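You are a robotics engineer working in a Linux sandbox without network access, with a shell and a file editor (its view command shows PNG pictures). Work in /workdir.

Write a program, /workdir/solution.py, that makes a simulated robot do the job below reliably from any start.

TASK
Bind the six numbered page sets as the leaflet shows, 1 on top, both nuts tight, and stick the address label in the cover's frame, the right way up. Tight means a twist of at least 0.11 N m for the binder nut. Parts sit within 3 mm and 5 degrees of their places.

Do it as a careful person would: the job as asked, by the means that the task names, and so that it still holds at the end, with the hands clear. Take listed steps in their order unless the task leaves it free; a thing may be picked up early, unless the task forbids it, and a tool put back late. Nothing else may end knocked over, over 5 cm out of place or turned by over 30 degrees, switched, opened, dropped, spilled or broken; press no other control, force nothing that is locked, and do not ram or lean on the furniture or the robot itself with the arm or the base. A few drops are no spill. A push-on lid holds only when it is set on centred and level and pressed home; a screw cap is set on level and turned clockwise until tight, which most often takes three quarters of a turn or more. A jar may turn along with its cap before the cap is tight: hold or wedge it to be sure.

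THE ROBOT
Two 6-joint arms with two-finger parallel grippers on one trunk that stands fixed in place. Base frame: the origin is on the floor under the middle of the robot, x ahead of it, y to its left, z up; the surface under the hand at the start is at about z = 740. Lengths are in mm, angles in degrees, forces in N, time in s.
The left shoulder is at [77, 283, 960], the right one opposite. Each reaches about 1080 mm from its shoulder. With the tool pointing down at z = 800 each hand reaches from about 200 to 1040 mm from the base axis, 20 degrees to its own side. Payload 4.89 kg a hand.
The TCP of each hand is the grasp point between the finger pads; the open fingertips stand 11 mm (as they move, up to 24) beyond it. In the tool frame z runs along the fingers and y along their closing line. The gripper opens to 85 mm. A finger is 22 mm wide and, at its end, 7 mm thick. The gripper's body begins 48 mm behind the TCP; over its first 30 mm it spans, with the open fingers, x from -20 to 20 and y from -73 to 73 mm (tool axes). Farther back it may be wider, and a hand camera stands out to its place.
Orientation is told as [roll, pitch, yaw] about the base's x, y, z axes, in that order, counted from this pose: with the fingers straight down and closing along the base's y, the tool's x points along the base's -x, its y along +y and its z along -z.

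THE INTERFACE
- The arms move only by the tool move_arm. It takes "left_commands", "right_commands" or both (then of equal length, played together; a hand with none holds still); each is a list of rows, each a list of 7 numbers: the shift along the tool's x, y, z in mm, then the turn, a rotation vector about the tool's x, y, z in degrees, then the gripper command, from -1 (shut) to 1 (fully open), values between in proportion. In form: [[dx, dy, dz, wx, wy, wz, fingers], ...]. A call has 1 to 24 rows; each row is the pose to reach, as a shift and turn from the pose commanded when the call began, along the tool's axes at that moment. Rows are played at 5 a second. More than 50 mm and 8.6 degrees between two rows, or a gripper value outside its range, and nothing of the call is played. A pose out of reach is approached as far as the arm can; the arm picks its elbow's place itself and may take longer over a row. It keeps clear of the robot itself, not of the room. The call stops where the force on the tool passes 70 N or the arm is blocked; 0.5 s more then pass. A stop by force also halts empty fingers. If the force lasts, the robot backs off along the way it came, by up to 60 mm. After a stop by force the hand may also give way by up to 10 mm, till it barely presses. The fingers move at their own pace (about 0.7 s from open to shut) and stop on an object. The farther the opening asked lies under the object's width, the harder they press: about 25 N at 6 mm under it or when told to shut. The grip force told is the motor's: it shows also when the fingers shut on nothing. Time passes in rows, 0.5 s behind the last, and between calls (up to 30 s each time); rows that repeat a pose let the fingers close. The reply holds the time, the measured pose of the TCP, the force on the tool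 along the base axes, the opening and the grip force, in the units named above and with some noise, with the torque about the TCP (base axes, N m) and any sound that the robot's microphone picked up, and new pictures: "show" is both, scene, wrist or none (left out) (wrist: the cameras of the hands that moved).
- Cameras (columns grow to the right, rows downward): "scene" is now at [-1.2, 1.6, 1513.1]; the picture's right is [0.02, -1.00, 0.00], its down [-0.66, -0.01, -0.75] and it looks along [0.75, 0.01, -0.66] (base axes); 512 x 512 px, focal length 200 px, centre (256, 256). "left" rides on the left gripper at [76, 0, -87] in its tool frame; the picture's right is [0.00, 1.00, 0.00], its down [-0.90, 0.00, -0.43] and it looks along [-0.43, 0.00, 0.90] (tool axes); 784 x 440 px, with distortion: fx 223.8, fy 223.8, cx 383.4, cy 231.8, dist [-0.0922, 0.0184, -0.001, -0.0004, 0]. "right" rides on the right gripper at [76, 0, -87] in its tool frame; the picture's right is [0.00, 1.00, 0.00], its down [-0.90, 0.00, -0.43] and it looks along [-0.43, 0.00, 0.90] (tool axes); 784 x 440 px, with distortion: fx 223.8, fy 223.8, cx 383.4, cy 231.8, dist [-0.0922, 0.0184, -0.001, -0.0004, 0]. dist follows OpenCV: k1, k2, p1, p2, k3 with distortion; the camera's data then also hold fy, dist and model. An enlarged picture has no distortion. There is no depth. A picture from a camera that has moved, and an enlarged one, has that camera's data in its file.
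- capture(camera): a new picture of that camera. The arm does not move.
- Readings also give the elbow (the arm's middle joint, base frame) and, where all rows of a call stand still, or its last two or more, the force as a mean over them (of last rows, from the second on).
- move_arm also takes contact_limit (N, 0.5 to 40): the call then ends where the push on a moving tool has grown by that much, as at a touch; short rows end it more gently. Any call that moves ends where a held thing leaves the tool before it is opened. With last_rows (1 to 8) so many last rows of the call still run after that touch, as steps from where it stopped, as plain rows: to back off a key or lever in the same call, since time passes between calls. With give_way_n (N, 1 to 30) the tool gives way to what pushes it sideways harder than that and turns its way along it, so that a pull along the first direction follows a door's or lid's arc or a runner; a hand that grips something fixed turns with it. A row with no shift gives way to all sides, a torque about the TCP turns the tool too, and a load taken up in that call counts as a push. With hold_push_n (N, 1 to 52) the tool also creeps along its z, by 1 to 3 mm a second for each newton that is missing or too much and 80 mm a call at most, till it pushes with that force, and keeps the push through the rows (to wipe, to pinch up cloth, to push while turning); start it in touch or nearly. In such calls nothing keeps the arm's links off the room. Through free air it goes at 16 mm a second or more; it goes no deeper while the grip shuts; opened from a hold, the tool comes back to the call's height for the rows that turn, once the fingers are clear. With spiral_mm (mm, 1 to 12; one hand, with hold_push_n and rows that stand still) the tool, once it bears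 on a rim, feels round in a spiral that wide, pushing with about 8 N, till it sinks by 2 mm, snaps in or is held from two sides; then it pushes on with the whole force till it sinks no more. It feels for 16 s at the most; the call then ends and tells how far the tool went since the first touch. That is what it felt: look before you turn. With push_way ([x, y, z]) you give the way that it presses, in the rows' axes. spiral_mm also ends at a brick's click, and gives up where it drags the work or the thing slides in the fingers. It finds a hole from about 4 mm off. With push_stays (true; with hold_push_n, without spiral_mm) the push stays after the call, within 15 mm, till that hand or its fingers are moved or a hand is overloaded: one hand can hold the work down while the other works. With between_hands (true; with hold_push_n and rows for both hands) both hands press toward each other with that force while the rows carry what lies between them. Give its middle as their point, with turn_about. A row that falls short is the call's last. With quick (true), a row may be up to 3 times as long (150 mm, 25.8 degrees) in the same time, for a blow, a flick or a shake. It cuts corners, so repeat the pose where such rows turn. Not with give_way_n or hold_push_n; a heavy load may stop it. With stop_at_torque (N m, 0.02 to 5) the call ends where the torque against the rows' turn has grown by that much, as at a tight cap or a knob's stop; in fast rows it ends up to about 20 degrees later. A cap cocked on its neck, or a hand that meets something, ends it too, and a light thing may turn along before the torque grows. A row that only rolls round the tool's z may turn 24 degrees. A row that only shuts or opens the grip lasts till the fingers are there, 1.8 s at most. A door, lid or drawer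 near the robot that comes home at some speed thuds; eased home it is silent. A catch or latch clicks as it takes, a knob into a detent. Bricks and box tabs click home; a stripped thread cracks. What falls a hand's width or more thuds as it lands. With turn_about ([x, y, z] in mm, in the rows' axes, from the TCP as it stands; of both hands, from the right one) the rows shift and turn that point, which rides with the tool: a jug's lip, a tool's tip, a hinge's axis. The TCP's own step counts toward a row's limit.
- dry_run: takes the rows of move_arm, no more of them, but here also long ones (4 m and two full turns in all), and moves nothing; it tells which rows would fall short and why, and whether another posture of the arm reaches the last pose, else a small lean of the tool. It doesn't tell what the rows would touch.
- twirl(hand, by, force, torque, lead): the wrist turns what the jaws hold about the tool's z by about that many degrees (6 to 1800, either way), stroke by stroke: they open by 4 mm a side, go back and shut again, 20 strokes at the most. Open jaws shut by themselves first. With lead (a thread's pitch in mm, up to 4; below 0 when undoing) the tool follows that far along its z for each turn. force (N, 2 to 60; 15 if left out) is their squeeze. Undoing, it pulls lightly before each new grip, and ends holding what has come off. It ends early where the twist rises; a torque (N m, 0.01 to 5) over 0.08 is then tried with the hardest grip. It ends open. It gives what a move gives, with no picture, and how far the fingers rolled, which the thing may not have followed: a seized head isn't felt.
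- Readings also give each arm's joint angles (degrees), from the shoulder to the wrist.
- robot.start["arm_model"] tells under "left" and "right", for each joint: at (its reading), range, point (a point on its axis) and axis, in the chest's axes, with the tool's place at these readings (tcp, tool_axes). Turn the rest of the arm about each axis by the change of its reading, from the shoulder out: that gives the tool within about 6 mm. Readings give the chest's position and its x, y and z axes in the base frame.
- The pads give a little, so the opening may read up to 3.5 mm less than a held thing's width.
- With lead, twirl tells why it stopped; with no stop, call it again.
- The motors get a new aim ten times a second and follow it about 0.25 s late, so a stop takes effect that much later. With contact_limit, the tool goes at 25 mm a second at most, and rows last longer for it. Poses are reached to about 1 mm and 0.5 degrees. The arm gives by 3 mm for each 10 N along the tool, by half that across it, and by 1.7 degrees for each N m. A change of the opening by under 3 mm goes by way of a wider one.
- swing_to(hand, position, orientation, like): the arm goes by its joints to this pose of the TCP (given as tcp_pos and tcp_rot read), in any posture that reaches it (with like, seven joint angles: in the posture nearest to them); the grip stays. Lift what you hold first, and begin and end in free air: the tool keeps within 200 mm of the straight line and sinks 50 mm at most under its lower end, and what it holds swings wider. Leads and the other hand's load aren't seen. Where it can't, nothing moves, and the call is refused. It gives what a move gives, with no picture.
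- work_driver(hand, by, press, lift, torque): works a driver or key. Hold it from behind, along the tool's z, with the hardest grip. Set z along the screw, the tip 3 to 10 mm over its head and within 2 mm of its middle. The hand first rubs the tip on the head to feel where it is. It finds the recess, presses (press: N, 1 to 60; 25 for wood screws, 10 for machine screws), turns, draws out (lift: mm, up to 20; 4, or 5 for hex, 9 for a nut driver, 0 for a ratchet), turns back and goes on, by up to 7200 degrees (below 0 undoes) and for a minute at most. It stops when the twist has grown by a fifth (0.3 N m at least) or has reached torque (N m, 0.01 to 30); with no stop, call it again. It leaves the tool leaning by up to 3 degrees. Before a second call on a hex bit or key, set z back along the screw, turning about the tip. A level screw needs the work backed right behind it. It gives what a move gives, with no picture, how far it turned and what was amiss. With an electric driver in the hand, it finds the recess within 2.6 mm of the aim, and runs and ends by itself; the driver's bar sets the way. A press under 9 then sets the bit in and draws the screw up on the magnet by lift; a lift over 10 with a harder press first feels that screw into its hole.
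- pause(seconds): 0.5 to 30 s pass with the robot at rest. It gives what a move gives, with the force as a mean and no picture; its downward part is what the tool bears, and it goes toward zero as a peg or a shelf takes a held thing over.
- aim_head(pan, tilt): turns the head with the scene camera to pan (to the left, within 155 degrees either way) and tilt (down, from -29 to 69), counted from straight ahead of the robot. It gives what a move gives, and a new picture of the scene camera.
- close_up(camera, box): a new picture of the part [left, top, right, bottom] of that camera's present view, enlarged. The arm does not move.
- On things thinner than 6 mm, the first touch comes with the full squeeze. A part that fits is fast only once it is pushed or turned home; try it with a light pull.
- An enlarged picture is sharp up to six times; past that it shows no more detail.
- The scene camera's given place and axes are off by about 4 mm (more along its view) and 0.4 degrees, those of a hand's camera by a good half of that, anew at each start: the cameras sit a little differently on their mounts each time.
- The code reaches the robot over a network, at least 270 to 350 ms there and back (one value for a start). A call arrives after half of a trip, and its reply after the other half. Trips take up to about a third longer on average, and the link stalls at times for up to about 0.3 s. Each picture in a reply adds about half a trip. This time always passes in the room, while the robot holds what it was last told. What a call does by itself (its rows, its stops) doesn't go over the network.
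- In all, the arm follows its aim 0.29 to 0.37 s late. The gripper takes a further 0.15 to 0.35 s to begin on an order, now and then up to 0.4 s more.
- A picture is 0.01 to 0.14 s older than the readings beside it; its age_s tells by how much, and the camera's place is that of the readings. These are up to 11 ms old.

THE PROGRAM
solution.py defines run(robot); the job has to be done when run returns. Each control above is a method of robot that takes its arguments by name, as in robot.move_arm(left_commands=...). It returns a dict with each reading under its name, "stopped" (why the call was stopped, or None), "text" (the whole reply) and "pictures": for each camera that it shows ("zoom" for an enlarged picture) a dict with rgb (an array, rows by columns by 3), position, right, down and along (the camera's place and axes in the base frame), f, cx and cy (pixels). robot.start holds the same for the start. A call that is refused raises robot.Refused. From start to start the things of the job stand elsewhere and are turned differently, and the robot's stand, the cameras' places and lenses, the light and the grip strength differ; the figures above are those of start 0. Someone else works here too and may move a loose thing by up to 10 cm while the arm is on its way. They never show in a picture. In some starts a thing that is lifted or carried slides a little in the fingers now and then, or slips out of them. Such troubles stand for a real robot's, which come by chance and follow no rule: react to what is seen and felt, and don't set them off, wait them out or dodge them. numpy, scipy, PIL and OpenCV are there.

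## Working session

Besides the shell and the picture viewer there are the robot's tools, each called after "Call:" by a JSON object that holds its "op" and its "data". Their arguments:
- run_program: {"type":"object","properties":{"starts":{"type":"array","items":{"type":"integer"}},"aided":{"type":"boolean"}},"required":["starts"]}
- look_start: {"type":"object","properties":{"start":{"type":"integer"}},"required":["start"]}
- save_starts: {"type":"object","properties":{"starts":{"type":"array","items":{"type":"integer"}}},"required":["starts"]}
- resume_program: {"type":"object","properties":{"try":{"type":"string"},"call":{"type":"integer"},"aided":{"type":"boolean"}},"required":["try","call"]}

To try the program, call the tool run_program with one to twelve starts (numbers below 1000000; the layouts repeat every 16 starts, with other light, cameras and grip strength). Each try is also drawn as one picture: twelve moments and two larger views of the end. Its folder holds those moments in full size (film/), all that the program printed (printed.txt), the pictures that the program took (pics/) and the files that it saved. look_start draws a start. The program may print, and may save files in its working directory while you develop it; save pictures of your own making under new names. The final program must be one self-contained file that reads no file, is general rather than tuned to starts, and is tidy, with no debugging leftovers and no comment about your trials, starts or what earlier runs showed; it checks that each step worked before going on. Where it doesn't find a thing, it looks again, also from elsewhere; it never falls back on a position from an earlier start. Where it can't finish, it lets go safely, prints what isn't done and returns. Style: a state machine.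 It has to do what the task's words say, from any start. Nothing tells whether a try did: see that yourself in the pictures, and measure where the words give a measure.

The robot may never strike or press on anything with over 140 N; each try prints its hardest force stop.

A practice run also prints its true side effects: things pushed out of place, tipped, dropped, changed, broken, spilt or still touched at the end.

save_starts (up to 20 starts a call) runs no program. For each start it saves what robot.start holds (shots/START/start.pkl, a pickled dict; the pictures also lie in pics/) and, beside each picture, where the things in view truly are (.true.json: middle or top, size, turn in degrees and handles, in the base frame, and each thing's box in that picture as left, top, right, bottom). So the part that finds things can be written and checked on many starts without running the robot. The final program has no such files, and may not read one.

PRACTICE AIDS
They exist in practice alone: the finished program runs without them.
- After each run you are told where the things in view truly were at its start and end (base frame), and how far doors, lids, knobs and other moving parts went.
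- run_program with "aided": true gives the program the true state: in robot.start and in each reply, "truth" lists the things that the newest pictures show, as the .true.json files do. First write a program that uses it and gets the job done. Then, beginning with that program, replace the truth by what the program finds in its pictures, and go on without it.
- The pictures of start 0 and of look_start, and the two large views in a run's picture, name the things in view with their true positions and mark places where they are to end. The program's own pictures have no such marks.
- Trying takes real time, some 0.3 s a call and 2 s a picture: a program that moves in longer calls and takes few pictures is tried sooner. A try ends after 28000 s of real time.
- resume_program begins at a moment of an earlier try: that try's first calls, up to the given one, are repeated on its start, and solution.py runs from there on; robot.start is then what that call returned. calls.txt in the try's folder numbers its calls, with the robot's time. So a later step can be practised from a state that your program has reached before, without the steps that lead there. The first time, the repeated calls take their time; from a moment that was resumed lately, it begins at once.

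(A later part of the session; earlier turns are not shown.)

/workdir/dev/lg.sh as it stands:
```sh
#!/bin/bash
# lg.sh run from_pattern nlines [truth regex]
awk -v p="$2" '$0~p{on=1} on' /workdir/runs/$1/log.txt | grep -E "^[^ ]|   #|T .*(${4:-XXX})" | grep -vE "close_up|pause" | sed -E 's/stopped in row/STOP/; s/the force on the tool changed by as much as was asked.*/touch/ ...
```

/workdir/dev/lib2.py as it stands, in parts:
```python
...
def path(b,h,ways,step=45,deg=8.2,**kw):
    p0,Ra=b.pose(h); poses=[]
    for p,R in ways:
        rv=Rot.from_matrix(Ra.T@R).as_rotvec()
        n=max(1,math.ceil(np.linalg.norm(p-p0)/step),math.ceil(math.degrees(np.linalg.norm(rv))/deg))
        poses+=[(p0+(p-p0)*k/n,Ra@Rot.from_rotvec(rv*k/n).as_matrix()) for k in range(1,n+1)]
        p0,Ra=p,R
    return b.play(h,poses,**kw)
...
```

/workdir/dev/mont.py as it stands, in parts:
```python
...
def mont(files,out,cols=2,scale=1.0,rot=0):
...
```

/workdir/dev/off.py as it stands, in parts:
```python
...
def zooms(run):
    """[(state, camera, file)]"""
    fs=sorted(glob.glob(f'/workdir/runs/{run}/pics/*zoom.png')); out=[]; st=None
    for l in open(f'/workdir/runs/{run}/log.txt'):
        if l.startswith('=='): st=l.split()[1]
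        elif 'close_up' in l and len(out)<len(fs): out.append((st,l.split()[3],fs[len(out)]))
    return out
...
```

Call:
{"op": "run_program", "data": {"starts": [0,1,2,3,4,5,6,7,8,9,10,11], "aided": true}}

```text
start 0: the program ran to its end; ended at 55 s after 36 calls; force stops 0; side effects: pb label is still touched; picture: runs/036_start0/film.png
truly, at the start (base frame, mm): red page set middle [755.0, 290.0, 839.0], turned -90.0 degrees; orange page set middle [857.0, 290.0, 851.0], turned -90.0 degrees; yellow page set middle [687.0, 290.0, 831.0], turned -90.0 degrees; green page set middle [823.0, 290.0, 847.0], turned -90.0 degrees; blue page set middle [721.0, 290.0, 835.0], turned -90.0 degrees; purple page set middle [789.0, 290.0, 843.0], turned -90.0 degrees; front cover middle [891.0, 290.0, 846.0], turned -90.0 degrees; address label middle [882.0, -410.0, 815.0], turned -88.0 degrees; clamp bar middle [695.0, -38.0, 744.0], turned -96.0 degrees; binder nut middle [956.0, -254.0, 746.0], turned -116.0 degrees; binder nut middle [714.0, -234.0, 746.0], turned 123.0 degrees; post binder middle [810.0, 0.0, 818.0], turned -90.0 degrees
truly, at the end (base frame, mm): red page set middle [755.0, 290.0, 839.0], turned -90.0 degrees; orange page set middle [857.0, 290.0, 851.0], turned -90.0 degrees; yellow page set middle [687.0, 290.0, 831.0], turned -90.0 degrees; green page set middle [823.0, 290.0, 847.0], turned -90.0 degrees; blue page set middle [721.0, 290.0, 835.0], turned -90.0 degrees; purple page set middle [789.0, 290.0, 843.0], turned -90.0 degrees; front cover middle [891.0, 290.0, 846.0], turned -90.0 degrees; address label middle [877.0, -412.0, 880.0], turned -83.0 degrees; clamp bar middle [695.0, -38.0, 744.0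], turned -96.0 degrees; binder nut middle [956.0, -254.0, 746.0], turned -116.0 degrees; binder nut middle [714.0, -234.0, 746.0], turned 123.0 degrees; label feeder middle [931.0, -409.0, 777.0], turned -88.0 degrees

start 1: the program ran to its end; ended at 51 s after 36 calls; force stops 0; side effects: pb label is still touched; picture: runs/036_start1/film.png
truly, at the start (base frame, mm): red page set middle [805.0, 390.0, 839.0], turned -90.0 degrees; orange page set middle [907.0, 390.0, 851.0], turned -90.0 degrees; yellow page set middle [737.0, 390.0, 831.0], turned -90.0 degrees; green page set middle [873.0, 390.0, 847.0], turned -90.0 degrees; blue page set middle [771.0, 390.0, 835.0], turned -90.0 degrees; purple page set middle [839.0, 390.0, 843.0], turned -90.0 degrees; front cover middle [941.0, 390.0, 846.0], turned -90.0 degrees; address label middle [835.0, -320.0, 815.0], turned -69.0 degrees; clamp bar middle [1001.0, 58.0, 744.0], turned 109.0 degrees; binder nut middle [751.0, -170.0, 746.0], turned -49.0 degrees; binder nut middle [740.0, -15.0, 746.0], turned -126.0 degrees
truly, at the end (base frame, mm): red page set middle [805.0, 390.0, 839.0], turned -90.0 degrees; orange page set middle [907.0, 390.0, 851.0], turned -90.0 degrees; yellow page set middle [737.0, 390.0, 831.0], turned -90.0 degrees; green page set middle [873.0, 390.0, 847.0], turned -90.0 degrees; blue page set middle [771.0, 390.0, 835.0], turned -90.0 degrees; purple page set middle [839.0, 390.0, 843.0], turned -90.0 degrees; front cover middle [941.0, 390.0, 846.0], turned -90.0 degrees; address label middle [830.0, -322.0, 880.0], turned -64.0 degrees; binder nut middle [751.0, -170.0, 746.0], turned -49.0 degrees; binder nut middle [740.0, -15.0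, 746.0], turned -126.0 degrees; label feeder middle [881.0, -302.0, 777.0], turned -69.0 degrees

start 2: the program ran to its end; ended at 55 s after 36 calls; force stops 0; side effects: pb label is still touched; picture: runs/036_start2/film.png
truly, at the start (base frame, mm): red page set middle [755.0, 340.0, 839.0], turned -90.0 degrees; orange page set middle [857.0, 340.0, 851.0], turned -90.0 degrees; yellow page set middle [687.0, 340.0, 831.0], turned -90.0 degrees; green page set middle [823.0, 340.0, 847.0], turned -90.0 degrees; blue page set middle [721.0, 340.0, 835.0], turned -90.0 degrees; purple page set middle [789.0, 340.0, 843.0], turned -90.0 degrees; front cover middle [891.0, 340.0, 846.0], turned -90.0 degrees; address label middle [855.0, -332.0, 815.0], turned -94.0 degrees; clamp bar middle [688.0, 8.0, 744.0], turned -98.0 degrees; binder nut middle [933.0, -111.0, 746.0], turned -97.0 degrees; binder nut middle [792.0, -148.0, 746.0], turned 69.0 degrees; post binder middle [810.0, 50.0, 818.0], turned -90.0 degrees
truly, at the end (base frame, mm): red page set middle [755.0, 340.0, 839.0], turned -90.0 degrees; orange page set middle [857.0, 340.0, 851.0], turned -90.0 degrees; yellow page set middle [687.0, 340.0, 831.0], turned -90.0 degrees; green page set middle [823.0, 340.0, 847.0], turned -90.0 degrees; blue page set middle [721.0, 340.0, 835.0], turned -90.0 degrees; purple page set middle [789.0, 340.0, 843.0], turned -90.0 degrees; front cover middle [891.0, 340.0, 846.0], turned -90.0 degrees; address label middle [853.0, -341.0, 854.0], turned -93.0 degrees; clamp bar middle [688.0, 8.0, 744.0], turned -98.0 degrees; binder nut middle [792.0, -148.0, 746.0], turned 69.0 degrees; label feeder middle [904.0, -336.0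, 777.0], turned -94.0 degrees; post binder middle [810.0, 50.0, 818.0], turned -90.0 degrees

start 3: the program ran to its end; ended at 53 s after 36 calls; force stops 0; side effects: pb label is still touched; picture: runs/036_start3/film.png
truly, at the start (base frame, mm): red page set middle [755.0, 290.0, 839.0], turned -90.0 degrees; orange page set middle [857.0, 290.0, 851.0], turned -90.0 degrees; yellow page set middle [687.0, 290.0, 831.0], turned -90.0 degrees; green page set middle [823.0, 290.0, 847.0], turned -90.0 degrees; blue page set middle [721.0, 290.0, 835.0], turned -90.0 degrees; purple page set middle [789.0, 290.0, 843.0], turned -90.0 degrees; front cover middle [891.0, 290.0, 846.0], turned -90.0 degrees; address label middle [869.0, -389.0, 815.0], turned -84.0 degrees; clamp bar middle [921.0, -261.0, 744.0], turned -22.0 degrees; binder nut middle [721.0, -178.0, 746.0], turned 172.0 degrees; binder nut middle [788.0, -243.0, 746.0], turned 129.0 degrees; post binder middle [810.0, 0.0, 818.0], turned -90.0 degrees
truly, at the end (base frame, mm): red page set middle [755.0, 290.0, 839.0], turned -90.0 degrees; orange page set middle [857.0, 290.0, 851.0], turned -90.0 degrees; yellow page set middle [687.0, 290.0, 831.0], turned -90.0 degrees; green page set middle [823.0, 290.0, 847.0], turned -90.0 degrees; blue page set middle [721.0, 290.0, 835.0], turned -90.0 degrees; purple page set middle [789.0, 290.0, 843.0], turned -90.0 degrees; front cover middle [891.0, 290.0, 846.0], turned -90.0 degrees; address label middle [863.0, -396.0, 862.0], turned -79.0 degrees; clamp bar middle [921.0, -261.0, 744.0], turned -22.0 degrees; binder nut middle [721.0, -178.0, 746.0], turned 172.0 degrees; binder nut middle [788.0, -243.0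, 746.0], turned 129.0 degrees; label feeder middle [918.0, -384.0, 777.0], turned -84.0 degrees; post binder middle [810.0, 0.0, 818.0], turned -90.0 degrees

start 4: the program ran to its end; ended at 53 s after 36 calls; force stops 0; side effects: pb label is still touched; picture: runs/036_start4/film.png
truly, at the start (base frame, mm): red page set middle [755.0, 290.0, 839.0], turned -90.0 degrees; orange page set middle [857.0, 290.0, 851.0], turned -90.0 degrees; yellow page set middle [687.0, 290.0, 831.0], turned -90.0 degrees; green page set middle [823.0, 290.0, 847.0], turned -90.0 degrees; blue page set middle [721.0, 290.0, 835.0], turned -90.0 degrees; purple page set middle [789.0, 290.0, 843.0], turned -90.0 degrees; front cover middle [891.0, 290.0, 846.0], turned -90.0 degrees; address label middle [872.0, -302.0, 815.0], turned -59.0 degrees; clamp bar middle [772.0, -367.0, 744.0], turned -105.0 degrees; binder nut middle [679.0, -270.0, 746.0], turned 58.0 degrees; binder nut middle [678.0, -109.0, 746.0], turned 84.0 degrees; post binder middle [810.0, 0.0, 818.0], turned -90.0 degrees; label feeder middle [914.0, -277.0, 777.0], turned -59.0 degrees
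truly, at the end (base frame, mm): red page set middle [755.0, 290.0, 839.0], turned -90.0 degrees; orange page set middle [857.0, 290.0, 851.0], turned -90.0 degrees; yellow page set middle [687.0, 290.0, 831.0], turned -90.0 degrees; green page set middle [823.0, 290.0, 847.0], turned -90.0 degrees; blue page set middle [721.0, 290.0, 835.0], turned -90.0 degrees; purple page set middle [789.0, 290.0, 843.0], turned -90.0 degrees; front cover middle [891.0, 290.0, 846.0], turned -90.0 degrees; address label middle [867.0, -303.0, 874.0], turned -53.0 degrees; clamp bar middle [772.0, -367.0, 744.0], turned -105.0 degrees; binder nut middle [679.0, -270.0, 746.0], turned 58.0 degrees; binder nut middle [678.0, -109.0, 746.0], turned 84.0 degrees; label feeder middle [914.0, -276.0, 777.0], turned -59.0 degrees; post binder middle [810.0, 0.0, 818.0], turned -90.0 degrees

start 5: the program ran to its end; ended at 53 s after 36 calls; force stops 0; side effects: pb label is still touched; picture: runs/036_start5/film.png
truly, at the start (base frame, mm): red page set middle [755.0, 290.0, 839.0], turned -90.0 degrees; orange page set middle [857.0, 290.0, 851.0], turned -90.0 degrees; yellow page set middle [687.0, 290.0, 831.0], turned -90.0 degrees; green page set middle [823.0, 290.0, 847.0], turned -90.0 degrees; blue page set middle [721.0, 290.0, 835.0], turned -90.0 degrees; purple page set middle [789.0, 290.0, 843.0], turned -90.0 degrees; front cover middle [891.0, 290.0, 846.0], turned -90.0 degrees; address label middle [889.0, -350.0, 815.0], turned -112.0 degrees; clamp bar middle [840.0, -222.0, 744.0], turned -5.0 degrees; binder nut middle [714.0, -103.0, 746.0], turned -109.0 degrees; binder nut middle [653.0, -236.0, 746.0], turned 125.0 degrees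; post binder middle [810.0, 0.0, 818.0], turned -90.0 degrees
truly, at the end (base frame, mm): red page set middle [755.0, 290.0, 839.0], turned -90.0 degrees; orange page set middle [857.0, 290.0, 851.0], turned -90.0 degrees; yellow page set middle [687.0, 290.0, 831.0], turned -90.0 degrees; green page set middle [823.0, 290.0, 847.0], turned -90.0 degrees; blue page set middle [721.0, 290.0, 835.0], turned -90.0 degrees; purple page set middle [789.0, 290.0, 843.0], turned -90.0 degrees; front cover middle [891.0, 290.0, 846.0], turned -90.0 degrees; address label middle [874.0, -344.0, 870.0], turned -108.0 degrees; clamp bar middle [840.0, -222.0, 744.0], turned -5.0 degrees; binder nut middle [714.0, -103.0, 746.0], turned -109.0 degrees; binder nut middle [653.0, -236.0, 746.0], turned 125.0 degrees; label feeder middle [933.0, -368.0, 777.0], turned -113.0 degrees; post binder middle [810.0, 0.0, 818.0], turned -90.0 degrees

start 6: the program ran to its end; ended at 51 s after 36 calls; force stops 0; side effects: pb label is still touched; picture: runs/036_start6/film.png
truly, at the start (base frame, mm): red page set middle [755.0, 340.0, 839.0], turned -90.0 degrees; orange page set middle [857.0, 340.0, 851.0], turned -90.0 degrees; yellow page set middle [687.0, 340.0, 831.0], turned -90.0 degrees; green page set middle [823.0, 340.0, 847.0], turned -90.0 degrees; blue page set middle [721.0, 340.0, 835.0], turned -90.0 degrees; purple page set middle [789.0, 340.0, 843.0], turned -90.0 degrees; front cover middle [891.0, 340.0, 846.0], turned -90.0 degrees; address label middle [810.0, -345.0, 815.0], turned -94.0 degrees; clamp bar middle [864.0, -174.0, 744.0], turned 7.0 degrees; binder nut middle [826.0, -108.0, 746.0], turned -107.0 degrees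; binder nut middle [849.0, -242.0, 746.0], turned -44.0 degrees; label feeder middle [858.0, -349.0, 777.0], turned -94.0 degrees; post binder middle [810.0, 50.0, 818.0], turned -90.0 degrees
truly, at the end (base frame, mm): red page set middle [755.0, 340.0, 839.0], turned -90.0 degrees; orange page set middle [857.0, 340.0, 851.0], turned -90.0 degrees; yellow page set middle [687.0, 340.0, 831.0], turned -90.0 degrees; green page set middle [823.0, 340.0, 847.0], turned -90.0 degrees; blue page set middle [721.0, 340.0, 835.0], turned -90.0 degrees; purple page set middle [789.0, 340.0, 843.0], turned -90.0 degrees; front cover middle [891.0, 340.0, 846.0], turned -90.0 degrees; address label middle [806.0, -346.0, 881.0], turned -89.0 degrees; clamp bar middle [864.0, -174.0, 744.0], turned 7.0 degrees; binder nut middle [826.0, -108.0, 746.0], turned -107.0 degrees; binder nut middle [849.0, -242.0, 746.0], turned -44.0 degrees; label feeder middle [858.0, -349.0, 777.0], turned -94.0 degrees

start 7: the program ran to its end; ended at 56 s after 36 calls; force stops 0; side effects: pb label is still touched; picture: runs/036_start7/film.png
truly, at the start (base frame, mm): red page set middle [755.0, 340.0, 839.0], turned -90.0 degrees; orange page set middle [857.0, 340.0, 851.0], turned -90.0 degrees; yellow page set middle [687.0, 340.0, 831.0], turned -90.0 degrees; green page set middle [823.0, 340.0, 847.0], turned -90.0 degrees; blue page set middle [721.0, 340.0, 835.0], turned -90.0 degrees; purple page set middle [789.0, 340.0, 843.0], turned -90.0 degrees; front cover middle [891.0, 340.0, 846.0], turned -90.0 degrees; address label middle [771.0, -290.0, 815.0], turned -98.0 degrees; clamp bar middle [705.0, 33.0, 744.0], turned 58.0 degrees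; binder nut middle [778.0, -123.0, 746.0], turned 94.0 degrees; binder nut middle [726.0, -78.0, 746.0], turned -35.0 degrees; post binder middle [810.0, 50.0, 818.0], turned -90.0 degrees
truly, at the end (base frame, mm): red page set middle [755.0, 340.0, 839.0], turned -90.0 degrees; orange page set middle [857.0, 340.0, 851.0], turned -90.0 degrees; yellow page set middle [687.0, 340.0, 831.0], turned -90.0 degrees; green page set middle [823.0, 340.0, 847.0], turned -90.0 degrees; blue page set middle [721.0, 340.0, 835.0], turned -90.0 degrees; purple page set middle [789.0, 340.0, 843.0], turned -90.0 degrees; front cover middle [891.0, 340.0, 846.0], turned -90.0 degrees; address label middle [765.0, -290.0, 880.0], turned -93.0 degrees; clamp bar middle [705.0, 33.0, 744.0], turned 58.0 degrees; binder nut middle [778.0, -123.0, 746.0], turned 94.0 degrees; binder nut middle [726.0, -78.0, 746.0], turned -35.0 degrees; label feeder middle [819.0, -297.0, 777.0], turned -98.0 degrees; leaflet middle [1032.0, -91.0, 873.0], turned -96.0 degrees; post binder middle [810.0, 50.0, 818.0], turned -90.0 degrees

start 8: the program ran to its end; ended at 53 s after 36 calls; force stops 0; side effects: pb label is still touched; picture: runs/036_start8/film.png
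truly, at the start (base frame, mm): red page set middle [755.0, 340.0, 839.0], turned -90.0 degrees; orange page set middle [857.0, 340.0, 851.0], turned -90.0 degrees; yellow page set middle [687.0, 340.0, 831.0], turned -90.0 degrees; green page set middle [823.0, 340.0, 847.0], turned -90.0 degrees; blue page set middle [721.0, 340.0, 835.0], turned -90.0 degrees; purple page set middle [789.0, 340.0, 843.0], turned -90.0 degrees; front cover middle [891.0, 340.0, 846.0], turned -90.0 degrees; address label middle [851.0, -256.0, 815.0], turned -104.0 degrees; clamp bar middle [683.0, -249.0, 744.0], turned -51.0 degrees; binder nut middle [889.0, -136.0, 746.0], turned -102.0 degrees; binder nut middle [722.0, -109.0, 746.0], turned 58.0 degrees; post binder middle [810.0, 50.0, 818.0], turned -90.0 degrees
truly, at the end (base frame, mm): red page set middle [755.0, 340.0, 839.0], turned -90.0 degrees; orange page set middle [857.0, 340.0, 851.0], turned -90.0 degrees; yellow page set middle [687.0, 340.0, 831.0], turned -90.0 degrees; green page set middle [823.0, 340.0, 847.0], turned -90.0 degrees; blue page set middle [721.0, 340.0, 835.0], turned -90.0 degrees; purple page set middle [789.0, 340.0, 843.0], turned -90.0 degrees; front cover middle [891.0, 340.0, 846.0], turned -90.0 degrees; address label middle [847.0, -263.0, 855.0], turned -102.0 degrees; clamp bar middle [683.0, -249.0, 744.0], turned -51.0 degrees; binder nut middle [889.0, -136.0, 746.0], turned -102.0 degrees; binder nut middle [722.0, -109.0, 746.0], turned 58.0 degrees; label feeder middle [899.0, -267.0, 777.0], turned -104.0 degrees; post binder middle [810.0, 50.0, 818.0], turned -90.0 degrees; leaflet middle [1100.0, -65.0, 873.0], turned -87.0 degrees

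start 9: the program ran to its end; ended at 55 s after 36 calls; force stops 0; side effects: pb label is still touched; picture: runs/036_start9/film.png
truly, at the start (base frame, mm): red page set middle [755.0, 290.0, 839.0], turned -90.0 degrees; orange page set middle [857.0, 290.0, 851.0], turned -90.0 degrees; yellow page set middle [687.0, 290.0, 831.0], turned -90.0 degrees; green page set middle [823.0, 290.0, 847.0], turned -90.0 degrees; blue page set middle [721.0, 290.0, 835.0], turned -90.0 degrees; purple page set middle [789.0, 290.0, 843.0], turned -90.0 degrees; front cover middle [891.0, 290.0, 846.0], turned -90.0 degrees; address label middle [874.0, -375.0, 815.0], turned -105.0 degrees; clamp bar middle [712.0, -232.0, 744.0], turned 72.0 degrees; binder nut middle [816.0, -231.0, 746.0], turned -80.0 degrees; binder nut middle [752.0, -391.0, 746.0], turned -8.0 degrees; post binder middle [810.0, 0.0, 818.0], turned -90.0 degrees
truly, at the end (base frame, mm): red page set middle [755.0, 290.0, 839.0], turned -90.0 degrees; orange page set middle [857.0, 290.0, 851.0], turned -90.0 degrees; yellow page set middle [687.0, 290.0, 831.0], turned -90.0 degrees; green page set middle [823.0, 290.0, 847.0], turned -90.0 degrees; blue page set middle [721.0, 290.0, 835.0], turned -90.0 degrees; purple page set middle [789.0, 290.0, 843.0], turned -90.0 degrees; front cover middle [891.0, 290.0, 846.0], turned -90.0 degrees; address label middle [867.0, -381.0, 861.0], turned -100.0 degrees; clamp bar middle [712.0, -232.0, 744.0], turned 72.0 degrees; binder nut middle [816.0, -231.0, 746.0], turned -80.0 degrees; binder nut middle [752.0, -391.0, 746.0], turned -8.0 degrees; label feeder middle [921.0, -388.0, 777.0], turned -105.0 degrees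; post binder middle [810.0, 0.0, 818.0], turned -90.0 degrees; leaflet middle [1115.0, -70.0, 873.0], turned -109.0 degrees

start 10: the program ran to its end; ended at 53 s after 36 calls; force stops 0; side effects: pb label is still touched; picture: runs/036_start10/film.png
truly, at the start (base frame, mm): red page set middle [755.0, 90.0, 839.0], turned -90.0 degrees; orange page set middle [857.0, 90.0, 851.0], turned -90.0 degrees; yellow page set middle [687.0, 90.0, 831.0], turned -90.0 degrees; green page set middle [823.0, 90.0, 847.0], turned -90.0 degrees; blue page set middle [721.0, 90.0, 835.0], turned -90.0 degrees; purple page set middle [789.0, 90.0, 843.0], turned -90.0 degrees; front cover middle [891.0, 90.0, 846.0], turned -90.0 degrees; address label middle [743.0, -595.0, 815.0], turned -75.0 degrees; clamp bar middle [931.0, -78.0, 744.0], turned 104.0 degrees; binder nut middle [843.0, -450.0, 746.0], turned -95.0 degrees; binder nut middle [765.0, -377.0, 746.0], turned 75.0 degrees; post binder middle [810.0, -200.0, 818.0], turned -90.0 degrees
truly, at the end (base frame, mm): red page set middle [755.0, 90.0, 839.0], turned -90.0 degrees; orange page set middle [857.0, 90.0, 851.0], turned -90.0 degrees; yellow page set middle [687.0, 90.0, 831.0], turned -90.0 degrees; green page set middle [823.0, 90.0, 847.0], turned -90.0 degrees; blue page set middle [721.0, 90.0, 835.0], turned -90.0 degrees; purple page set middle [789.0, 90.0, 843.0], turned -90.0 degrees; front cover middle [891.0, 90.0, 846.0], turned -90.0 degrees; address label middle [737.0, -596.0, 875.0], turned -69.0 degrees; clamp bar middle [931.0, -78.0, 744.0], turned 104.0 degrees; binder nut middle [843.0, -450.0, 746.0], turned -95.0 degrees; binder nut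 middle [765.0, -377.0, 746.0], turned 75.0 degrees; label feeder middle [790.0, -582.0, 777.0], turned -75.0 degrees

start 11: the program ran to its end; ended at 52 s after 36 calls; force stops 0; side effects: pb label is still touched; picture: runs/036_start11/film.png
truly, at the start (base frame, mm): red page set middle [805.0, 240.0, 839.0], turned -90.0 degrees; orange page set middle [907.0, 240.0, 851.0], turned -90.0 degrees; yellow page set middle [737.0, 240.0, 831.0], turned -90.0 degrees; green page set middle [873.0, 240.0, 847.0], turned -90.0 degrees; blue page set middle [771.0, 240.0, 835.0], turned -90.0 degrees; purple page set middle [839.0, 240.0, 843.0], turned -90.0 degrees; front cover middle [941.0, 240.0, 846.0], turned -90.0 degrees; address label middle [751.0, -423.0, 815.0], turned -68.0 degrees; clamp bar middle [940.0, -258.0, 744.0], turned -20.0 degrees; binder nut middle [722.0, -148.0, 746.0], turned -34.0 degrees; binder nut middle [788.0, -271.0, 746.0], turned 89.0 degrees; post binder middle [860.0, -50.0, 818.0], turned -90.0 degrees
truly, at the end (base frame, mm): red page set middle [805.0, 240.0, 839.0], turned -90.0 degrees; orange page set middle [907.0, 240.0, 851.0], turned -90.0 degrees; yellow page set middle [737.0, 240.0, 831.0], turned -90.0 degrees; green page set middle [873.0, 240.0, 847.0], turned -90.0 degrees; blue page set middle [771.0, 240.0, 835.0], turned -90.0 degrees; purple page set middle [839.0, 240.0, 843.0], turned -90.0 degrees; front cover middle [941.0, 240.0, 846.0], turned -90.0 degrees; address label middle [740.0, -429.0, 868.0], turned -65.0 degrees; clamp bar middle [940.0, -258.0, 744.0], turned -20.0 degrees; binder nut middle [722.0, -148.0, 746.0], turned -34.0 degrees; binder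 nut middle [788.0, -271.0, 746.0], turned 89.0 degrees; label feeder middle [794.0, -406.0, 777.0], turned -69.0 degrees
```

```bash
cd /workdir; python3 - <<'E'
import re
for s in (0,6,1,7,2,8,3,9,4,10,5,11):
    L=open(f'runs/036_start{s}/log.txt').read().split('\n')
    print(s,[l for l in L if 'variant' in l][0])
    rows=[re.findall(r'-?\d+\.?\d*',l) for l in L if l.startswith('   # k')]
    print('   z ',' '.join('%5.1f'%float(r[3]) for r in rows))
    print('   Fz',' '.join('%5.1f'%float(r[6]) for r in rows))
    print('   Fa',' '.join('%5.1f'%float(r[4]) for r in rows))
    print('   Fb',' '.join('%5.1f'%float(r[5]) for r in rows))
    print('   w ',' '.join('%5.1f'%float(r[7]) for r in rows))
E
```

```text
0    # variant ('lift', -45)
   z    1.9   2.1   2.2   2.7   3.0   9.0   9.1  10.3  11.3  12.1  14.3  15.4  16.4  17.2  18.9
   Fz   0.8   0.3  -2.4  -7.1  -8.7   0.7   0.0  -0.1   0.3  -1.0  -0.2   0.2  -0.7  -0.7  -0.4
   Fa   3.8   2.9   3.0   2.5  -0.3   0.2   0.4   0.0   0.5   0.6  -0.5   0.6  -0.7  -0.2   0.1
   Fb   0.6   0.3   1.3   3.5   3.0   0.7  -1.1   0.3  -0.3   0.6   0.3   0.7   0.2  -0.1  -0.0
   w    0.4   0.4   0.4   0.4   0.6   0.5   0.5   0.5   0.5   0.5   0.5   0.5   0.5   0.5   0.5
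6    # variant ('lift', -45)
   z    1.6   1.7   2.1   2.5   2.8   4.0   9.1  10.2  11.2  13.3  14.2  15.3  16.3  17.5  18.4
   Fz   2.1  -0.5  -4.1  -8.7 -10.8 -11.3  -0.1   0.0   0.1   0.0   0.8  -0.4  -0.5   0.1   0.5
   Fa   1.7   0.1   1.5   2.1   1.9   1.7  -0.7   0.2   1.0   0.2  -0.0  -0.2  -0.3  -0.4   0.3
   Fb   0.4   2.8   2.1   2.2   3.6   2.1  -0.5   0.5   0.6   0.2   0.6   1.1   0.3  -0.3   0.5
   w    0.5   0.5   0.5   0.5   0.5   0.5   0.5   0.5   0.5   0.5   0.5   0.5   0.5   0.5   0.5
1    # variant ('lift', -50)
   z    1.5   2.0   2.7   5.2   6.7   7.6   9.7  10.5  11.6  12.4  13.6  14.8  16.5  17.6  18.7
   Fz   1.1  -2.5  -5.2  -0.4  -0.6   0.1   0.4  -0.1  -0.6  -0.1   0.4   0.2   0.8   0.4   0.5
   Fa   3.4   3.2   2.1   3.0   2.2   0.0   0.1   0.2  -0.4   1.4   0.6   0.3   0.5   1.1   0.5
   Fb  -0.4  -0.4  -0.5  -1.6  -0.7   0.8  -0.5   0.1  -0.4   0.8  -0.2   0.8  -0.5  -0.7   0.5
   w    0.6   0.6   0.9   0.4   0.4   0.4   0.4   0.4   0.4   0.4   0.4   0.4   0.4   0.4   0.4
7    # variant ('lift', -50)
   z    1.9   2.1   4.9   5.9   7.5   8.6   9.7  10.7  10.9  12.2  14.2  15.4  16.3  17.4  18.4
   Fz   0.1   0.4  -0.3   0.4  -0.1   0.3   0.2   1.2   0.1  -0.5   0.4  -0.4  -0.2  -0.7   0.5
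   Fa   2.9   2.2   2.2   3.5   0.5   1.0   0.1   0.0   0.0  -0.1   0.4  -1.9  -0.3   0.6   0.7
   Fb   0.9   0.6   1.3  -0.9   0.2   0.2   0.7  -0.2  -1.0  -0.2   0.9  -0.4  -0.7  -0.1  -0.1
   w    0.3   0.3   0.3   0.3   0.3   0.3   0.3   0.3   0.3   0.3   0.3   0.3   0.3   0.3   0.3
2    # variant ('roll', -45)
   z    1.9   3.1   4.3   5.0   6.4   7.6   8.5   9.4  10.6  11.6  12.6  13.4  14.6  15.3  16.0
   Fz   1.0   1.1   2.4   4.2   3.7   3.5   6.3   6.6   8.2   7.0   8.2   8.3  11.4  11.5  12.4
   Fa  -0.2   2.4   1.8   2.9   2.4   0.4   2.2   1.5   1.0   4.0   2.2   3.4   3.7   5.7   4.4
   Fb   3.8   1.4   1.6   2.3   2.9   4.5   3.1   4.2   2.0   3.6   5.5   5.2   3.5   2.9   4.7
   w    0.3   0.3   0.3   0.3   0.3   0.3   1.0   1.0   1.0   1.0   1.0   1.2   0.7   1.4   1.4
8    # variant ('roll', -45)
   z    1.5   2.7   3.8   4.9   6.4   7.5   8.4   9.6  10.6  11.5  12.8  13.4  14.2  15.2  15.9
   Fz   1.8   2.1   3.7   4.2   4.0   4.9   7.1   8.4   8.5   9.3   9.4   9.0  10.6  12.9  11.8
   Fa   3.5   4.5   5.0   4.8   4.9   3.5   3.1   3.9   3.4   3.5   3.8   3.2   3.1   4.8   3.8
   Fb  -0.1  -1.2   0.8   0.9  -1.5   0.7   2.5   3.1   1.3   2.4   2.8   4.2   2.1   2.3   1.4
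   w    0.4   0.4   0.4   0.4   0.4   0.4   0.7   0.7   0.7   1.2   1.2   1.2   1.6   1.6   1.9
3    # variant ('roll0', -45)
   z    2.6   4.5   6.2   6.2   6.1   7.0   8.3  10.4  11.2  12.7  13.6  14.5  15.8  16.9  18.1
   Fz   0.0  -0.3   0.5   0.0  -0.4  -0.7   0.1  -0.5   0.1   0.1   0.2  -0.2  -0.5  -0.2  -0.5
   Fa  -2.3  -3.6  -2.8  -1.1  -2.2  -2.9  -1.0  -0.1  -0.2   0.4   0.3  -0.2  -0.8   0.8   0.4
   Fb   0.0   0.8   1.4   2.4   2.6   1.3   1.4   0.0   2.7   0.3   2.7   1.2  -1.1  -0.4  -0.7
   w    0.6   0.6   0.6   0.6   0.6   0.6   0.6   0.6   0.6   0.6   0.6   0.6   0.6   0.6   0.6
9    # variant ('roll0', -45)
   z    1.8   3.7   4.2   6.3   6.6   7.7   9.4   9.4  10.9  12.4  14.0  15.0  15.3  16.7  18.2
   Fz   0.7   0.1   0.7   0.7  -0.1   0.3   0.7   0.6  -0.1   0.4  -0.7   0.3  -0.5   0.2   1.5
   Fa  -0.1   0.5   1.1   1.1   1.0   0.1   0.9   0.4   0.7   0.4   0.3   1.2   0.4   0.6   0.7
   Fb   0.3  -2.0  -2.5  -3.2  -4.8  -3.3  -3.0  -3.8  -4.0   2.4   2.2  -1.8  -3.5  -0.8  -0.6
   w    0.5   0.5   0.5   0.5   0.5   0.5   0.5   0.5   0.5   0.5   0.5   0.5   0.5   0.5   0.5
4    # variant ('pitch', -45)
   z    2.2   2.3   2.6   2.7   3.4   4.0   5.1   6.3   7.3   8.8   9.1  12.4  13.6  14.8  15.4
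   Fz   0.8  -2.7  -4.8  -5.3  -8.4  -9.4  -9.4  -8.3  -9.7  -9.1  -8.7   0.2   0.5  -0.6  -0.3
   Fa   1.2   0.5  -2.9  -1.2  -1.2  -0.9  -0.2  -2.0  -1.4  -1.7  -0.9  -0.9  -0.2   0.1  -0.1
   Fb  -0.5  -0.6  -2.1  -3.4   0.4   0.1  -3.0  -3.2  -3.9  -3.9  -3.3  -0.5  -0.5   0.3  -0.0
   w    0.1   0.1   0.1   0.1   0.1   0.1   0.1   0.1   0.1   0.1   0.1   0.1   0.1   0.1   0.1
10    # variant ('pitch', -45)
   z    2.0   2.6   2.8   3.0   3.4   7.4   8.3   9.1   9.6   9.9  11.1  12.1  13.3  14.5  14.9
   Fz  -1.2  -0.4  -1.3  -4.0  -8.2  -0.2  -0.2   0.7   0.4  -0.7   0.5  -0.2  -0.4   0.5  -0.1
   Fa  -0.6   1.2   2.0  -1.2  -0.6   2.3   0.5  -0.1   0.3  -0.5  -0.7   0.2   0.4   0.3   0.4
   Fb   0.2  -3.5  -3.3  -2.8   1.4  -0.8  -0.5  -0.1   1.0   0.3   0.7  -0.6  -0.1   0.3  -0.4
   w    0.3   0.3   0.3   0.7   0.7   0.5   0.5   0.5   0.5   0.5   0.5   0.5   0.5   0.5   0.5
5    # variant ('pull', -45)
   z    2.6   2.6   2.6   2.5   2.8   2.9   3.2   5.2   5.6   7.0   6.9   7.6   7.5   8.6   8.8
   Fz   0.8   0.5   0.1   0.3  -2.2  -3.9  -3.5   0.3   0.3   0.5  -0.2  -0.3  -0.6  -0.4  -0.1
   Fa  -2.4   1.6   3.4   7.4   7.0   9.0   8.4  -0.4   0.0   0.3  -0.3   0.6  -0.6   0.1  -0.5
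   Fb  -3.0  -2.6  -3.7  -1.4  -2.6  -2.5  -2.3   0.9   0.0  -0.7   0.7   0.1  -1.3   0.7   0.5
   w    0.4   0.4   0.4   0.4   0.4   0.4   0.4   0.4   0.4   0.4   0.4   0.4   0.4   0.4   0.4
11    # variant ('pull', -45)
   z    2.5   2.6   2.6   2.7   2.9   3.0   3.1   3.4   4.0   4.1   4.3   4.8   8.7   8.8   8.9
   Fz   4.4   1.1   1.4  -1.8  -2.0  -1.3  -3.2  -4.1  -5.4  -5.5  -4.8  -4.9  -0.7   0.4  -0.4
   Fa  -0.2   0.5   2.9   6.6   9.2   9.9  11.0  11.4  11.9  10.0  11.2   9.8   0.1   0.3  -0.5
   Fb   0.2  -0.9   1.0  -1.4  -1.0   1.3   3.1   2.8   2.1   3.2   2.1   4.0  -0.1   0.3  -0.5
   w    0.5   0.5   0.5   0.5   0.5   0.5   0.5   0.5   0.5   0.5   0.5   0.5   0.5   0.5   0.5
```

```bash
cd /workdir; for s in 1 10 14 5; do W=150 dev/lg.sh 035_start$s 'lay_label after' 22 'address' | grep -E "#|T add" | head -12; ls runs/035_start$s/pics | tail -7 | tr '\n' ' '; echo; done; cat dev/mont.py; cat dev/off.py; cat dev/t25.py | head -30
```

```text
      T address label (831.0 -321.0 873.0) -64.0 27 [853.0 894.0]
      T address label (831.0 -321.0 874.0) -64.0 27 [853.0 894.0]
   # frame 0.889 [-0.16  3.44  0.  ] -2.0
      T address label (839.0 106.0 854.0) -86.0 27 [833.0 875.0]
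      T address label (845.0 108.0 828.0) -91.0 12 [819.0 836.0]
   # corner 0.778 [6.2  6.83 1.5 ] 0.0
      T address label (837.0 102.0 828.0) -91.0 12 [819.0 836.0]
   # corner 0.794 [-6.32  0.96  1.5 ] 0.5
      T address label (843.0 102.0 828.0) -91.0 12 [819.0 836.0]
   # corner 0.797 [-0.67  0.83  1.5 ] 0.0
      T address label (843.0 101.0 828.0) -91.0 16 [819.0 836.0]
      T address label (843.0 101.0 827.0) -91.0 15 [819.0 836.0]
488_zoom.png 491_zoom.json 491_zoom.png 494_zoom.json 494_zoom.png 515_zoom.json 515_zoom.png 
      T address label (740.0 -598.0 873.0) -70.0 27 [852.0 894.0]
      T address label (740.0 -597.0 873.0) -70.0 27 [852.0 894.0]
   # frame 0.926 [0.56 2.25 0.  ] -1.5
      T address label (788.0 -194.0 853.0) -87.0 27 [833.0 874.0]
      T address label (793.0 -195.0 827.0) -91.0 12 [819.0 836.0]
   # corner 0.779 [6.31 7.01 1.5 ] 0.0
      T address label (786.0 -200.0 827.0) -91.0 12 [819.0 836.0]
   # corner 0.798 [-5.35 -0.67  1.5 ] 0.5
      T address label (790.0 -198.0 827.0) -92.0 12 [819.0 836.0]
   # corner 0.801 [-0.89  1.25  1.5 ] 0.0
      T address label (791.0 -198.0 827.0) -92.0 16 [819.0 836.0]
      T address label (791.0 -199.0 827.0) -92.0 15 [819.0 836.0]
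452_zoom.png 455_zoom.json 455_zoom.png 458_zoom.json 458_zoom.png 479_zoom.json 479_zoom.png 
      T address label (721.0 -499.0 873.0) -73.0 27 [852.0 894.0]
   # frame 0.922 [-0.91  1.03  0.  ] -1.5
      T address label (841.0 -94.0 855.0) -86.0 27 [834.0 877.0]
      T address label (847.0 -93.0 827.0) -90.0 10 [819.0 834.0]
   # corner 0.816 [6.29 6.82 1.5 ] 0.0
      T address label (839.0 -98.0 826.0) -91.0 10 [819.0 834.0]
      T address label (839.0 -98.0 827.0) -91.0 10 [819.0 834.0]
   # corner 0.798 [-3.87  1.81  1.5 ] 0.0
      T address label (842.0 -99.0 827.0) -91.0 10 [819.0 834.0]
   # corner 0.796 [-1.65  1.02  1.5 ] 0.0
      T address label (842.0 -99.0 827.0) -91.0 13 [819.0 834.0]
      T address label (842.0 -100.0 827.0) -91.0 12 [819.0 834.0]
477_zoom.png 480_zoom.json 480_zoom.png 483_zoom.json 483_zoom.png 504_zoom.json 504_zoom.png 
      T address label (885.0 -348.0 873.0) -108.0 27 [852.0 894.0]
   # frame 0.94 [0.43 2.25 0.  ] -1.0
      T address label (789.0 6.0 854.0) -86.0 27 [833.0 874.0]
      T address label (791.0 5.0 827.0) -90.0 11 [819.0 835.0]
   # corner 0.805 [6.37 7.03 1.5 ] 0.0
      T address label (784.0 0.0 828.0) -90.0 12 [819.0 836.0]
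      T address label (784.0 0.0 827.0) -90.0 12 [819.0 836.0]
   # corner 0.788 [-7.64 -0.52  1.5 ] 1.0
      T address label (791.0 2.0 827.0) -92.0 12 [819.0 836.0]
   # corner 0.799 [-0.51  0.87  1.5 ] 0.0
      T address label (792.0 1.0 827.0) -92.0 16 [819.0 836.0]
      T address label (792.0 1.0 827.0) -92.0 15 [819.0 835.0]
500_zoom.png 503_zoom.json 503_zoom.png 506_zoom.json 506_zoom.png 527_zoom.json 527_zoom.png 
import sys
from PIL import Image, ImageDraw
def mont(files,out,cols=2,scale=1.0,rot=0):
    ims=[Image.open(f).convert('RGB').rotate(rot,expand=True) for f in files]
    ims=[i.resize((int(i.width*scale),int(i.height*scale)),Image.LANCZOS) for i in ims]
    w=max(i.width for i in ims);h=max(i.height for i in ims)
    rows=(len(ims)+cols-1)//cols
    W=Image.new('RGB',(w*cols,h*rows))
    for k,i in enumerate(ims):
        ImageDraw.Draw(i).text((3,3),'/'.join(files[k].split('/')[-3::2]),fill=(255,255,0))
        W.paste(i,((k%cols)*w,(k//cols)*h))
    W.save(out)
if __name__=='__main__':
    sc=sys.argv[3].split(',')
    mont(sys.argv[4:],sys.argv[1],int(sys.argv[2]),float(sc[0]),int(sc[1]) if len(sc)>1 else 0)
import sys,glob,json
exec(''.join(open('/workdir/src/'+f).read() for f in('a_base.py','b_vision.py','c_rig.py','d_job.py')))
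from truth import L
from PIL import Image
np.set_printoptions(precision=2,suppress=True,linewidth=200)
def NOTE(*a): print('  #',*a)
def load(f,mount=None,cam=None):
    c=json.load(open(f.replace('.png','.json'))); c['rgb']=np.array(Image.open(f).convert('RGB'))
    cam=cam or 'scene'
    u=table_colour(log_colours({'rgb':np.array(Image.open(f.rsplit('/',1)[0]+f'/000_{cam}.png').convert('RGB'))}))
    return Picture(c,Pose(vec(*c['position']),np.column_stack([c['right'],c['down'],c['along']]))@(mount or level()),u)
def zooms(run):
    """[(state, camera, file)]"""
    fs=sorted(glob.glob(f'/workdir/runs/{run}/pics/*zoom.png')); out=[]; st=None
    for l in open(f'/workdir/runs/{run}/log.txt'):
        if l.startswith('=='): st=l.split()[1]
        elif 'close_up' in l and len(out)<len(fs): out.append((st,l.split()[3],fs[len(out)]))
    return out
array=np.array; float32=np.float32
def states(run):
    return [(int(l.split(' ',1)[0]),*eval(l.split(' ',1)[1])) for l in open(f'/workdir/runs/{run}/states.txt')]
def lay(run): return L[int(run.split('start')[1])%16]
from off import *
import off,re
off.NOTE=lambda *a:None
def views(run):
    zs=zooms(run); k=-1; last={}; out=[]
    for l in open(f'/workdir/runs/{run}/log.txt'):
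        m=re.match(r'(\d+) [\d.]+ ([lr]) \d+ (\[.*?\]) (\[.*?\])',l)
        if m: last[m[2]]=Pose(vec(*eval(m[3])),Rotation.from_euler('xyz',eval(m[4]),degrees=True).as_matrix()@FINGERS_DOWN)
        if 'close_up' in l:
            k+=1; h=zs[k][1]
            out.append([zs[k][0],h,zs[k][2],last.get(h[0]),None])
        if 'nut in hand' in l: out[-1][4]='nut'
    return out
if __name__=='__main__':
  for run in ('034_start0','034_start3','034_start7','034_start1'):
    V=views(run); B=lay(run)[3]; T=level(B[0]+62,B[1],POST_RIM)
    for h in (LEFT,RIGHT):
        cal=[v for v in V if v[0]=='calibrate' and v[1]==h][:3]
        if run[-1]=='1' and h==RIGHT: continue
        for mode in('cam','tcp'):
            def ld(v,m=level()):
                pic=load(v[2],m,h)
                if mode=='tcp': pic.camera=v[3]@Pose(CAMERA_AT,CAMERA_AXES)@m
                return pic
            s=[(ld(v).camera,find_post_tips(ld(v),T,12)) for v in cal]
            m,p=fit_mount(s,T); nuts=[]
            for v in V:
                if v[4] and v[1]==h:
                    top=level(*v[3].at(0,0,FINGERTIP-1.8)[:2],v[3].at(0,0,FINGERTIP)[2]+11.2)
                    nuts.append(v[3].inverse().at(*find(ld(v,m),NUT_HOLE,top,10)[0].pose.p)[1].round(2))
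```

```bash
cd /workdir; python3 - <<'E'
import sys; sys.path.insert(0,'dev')
from off import *
from mont import mont
fs=[]
for run in ('035_start1','035_start5'):
    z=zooms(run)
    p=[f for s,c,f in z if s=='peel_label'][-2:]; l=[f for s,c,f in z if s=='lay_label']
    fs+= [p[0],p[1],l[1],l[-1]]
mont(fs,'pics/m.png',2,0.9)
E
```

```text
(no output)
```

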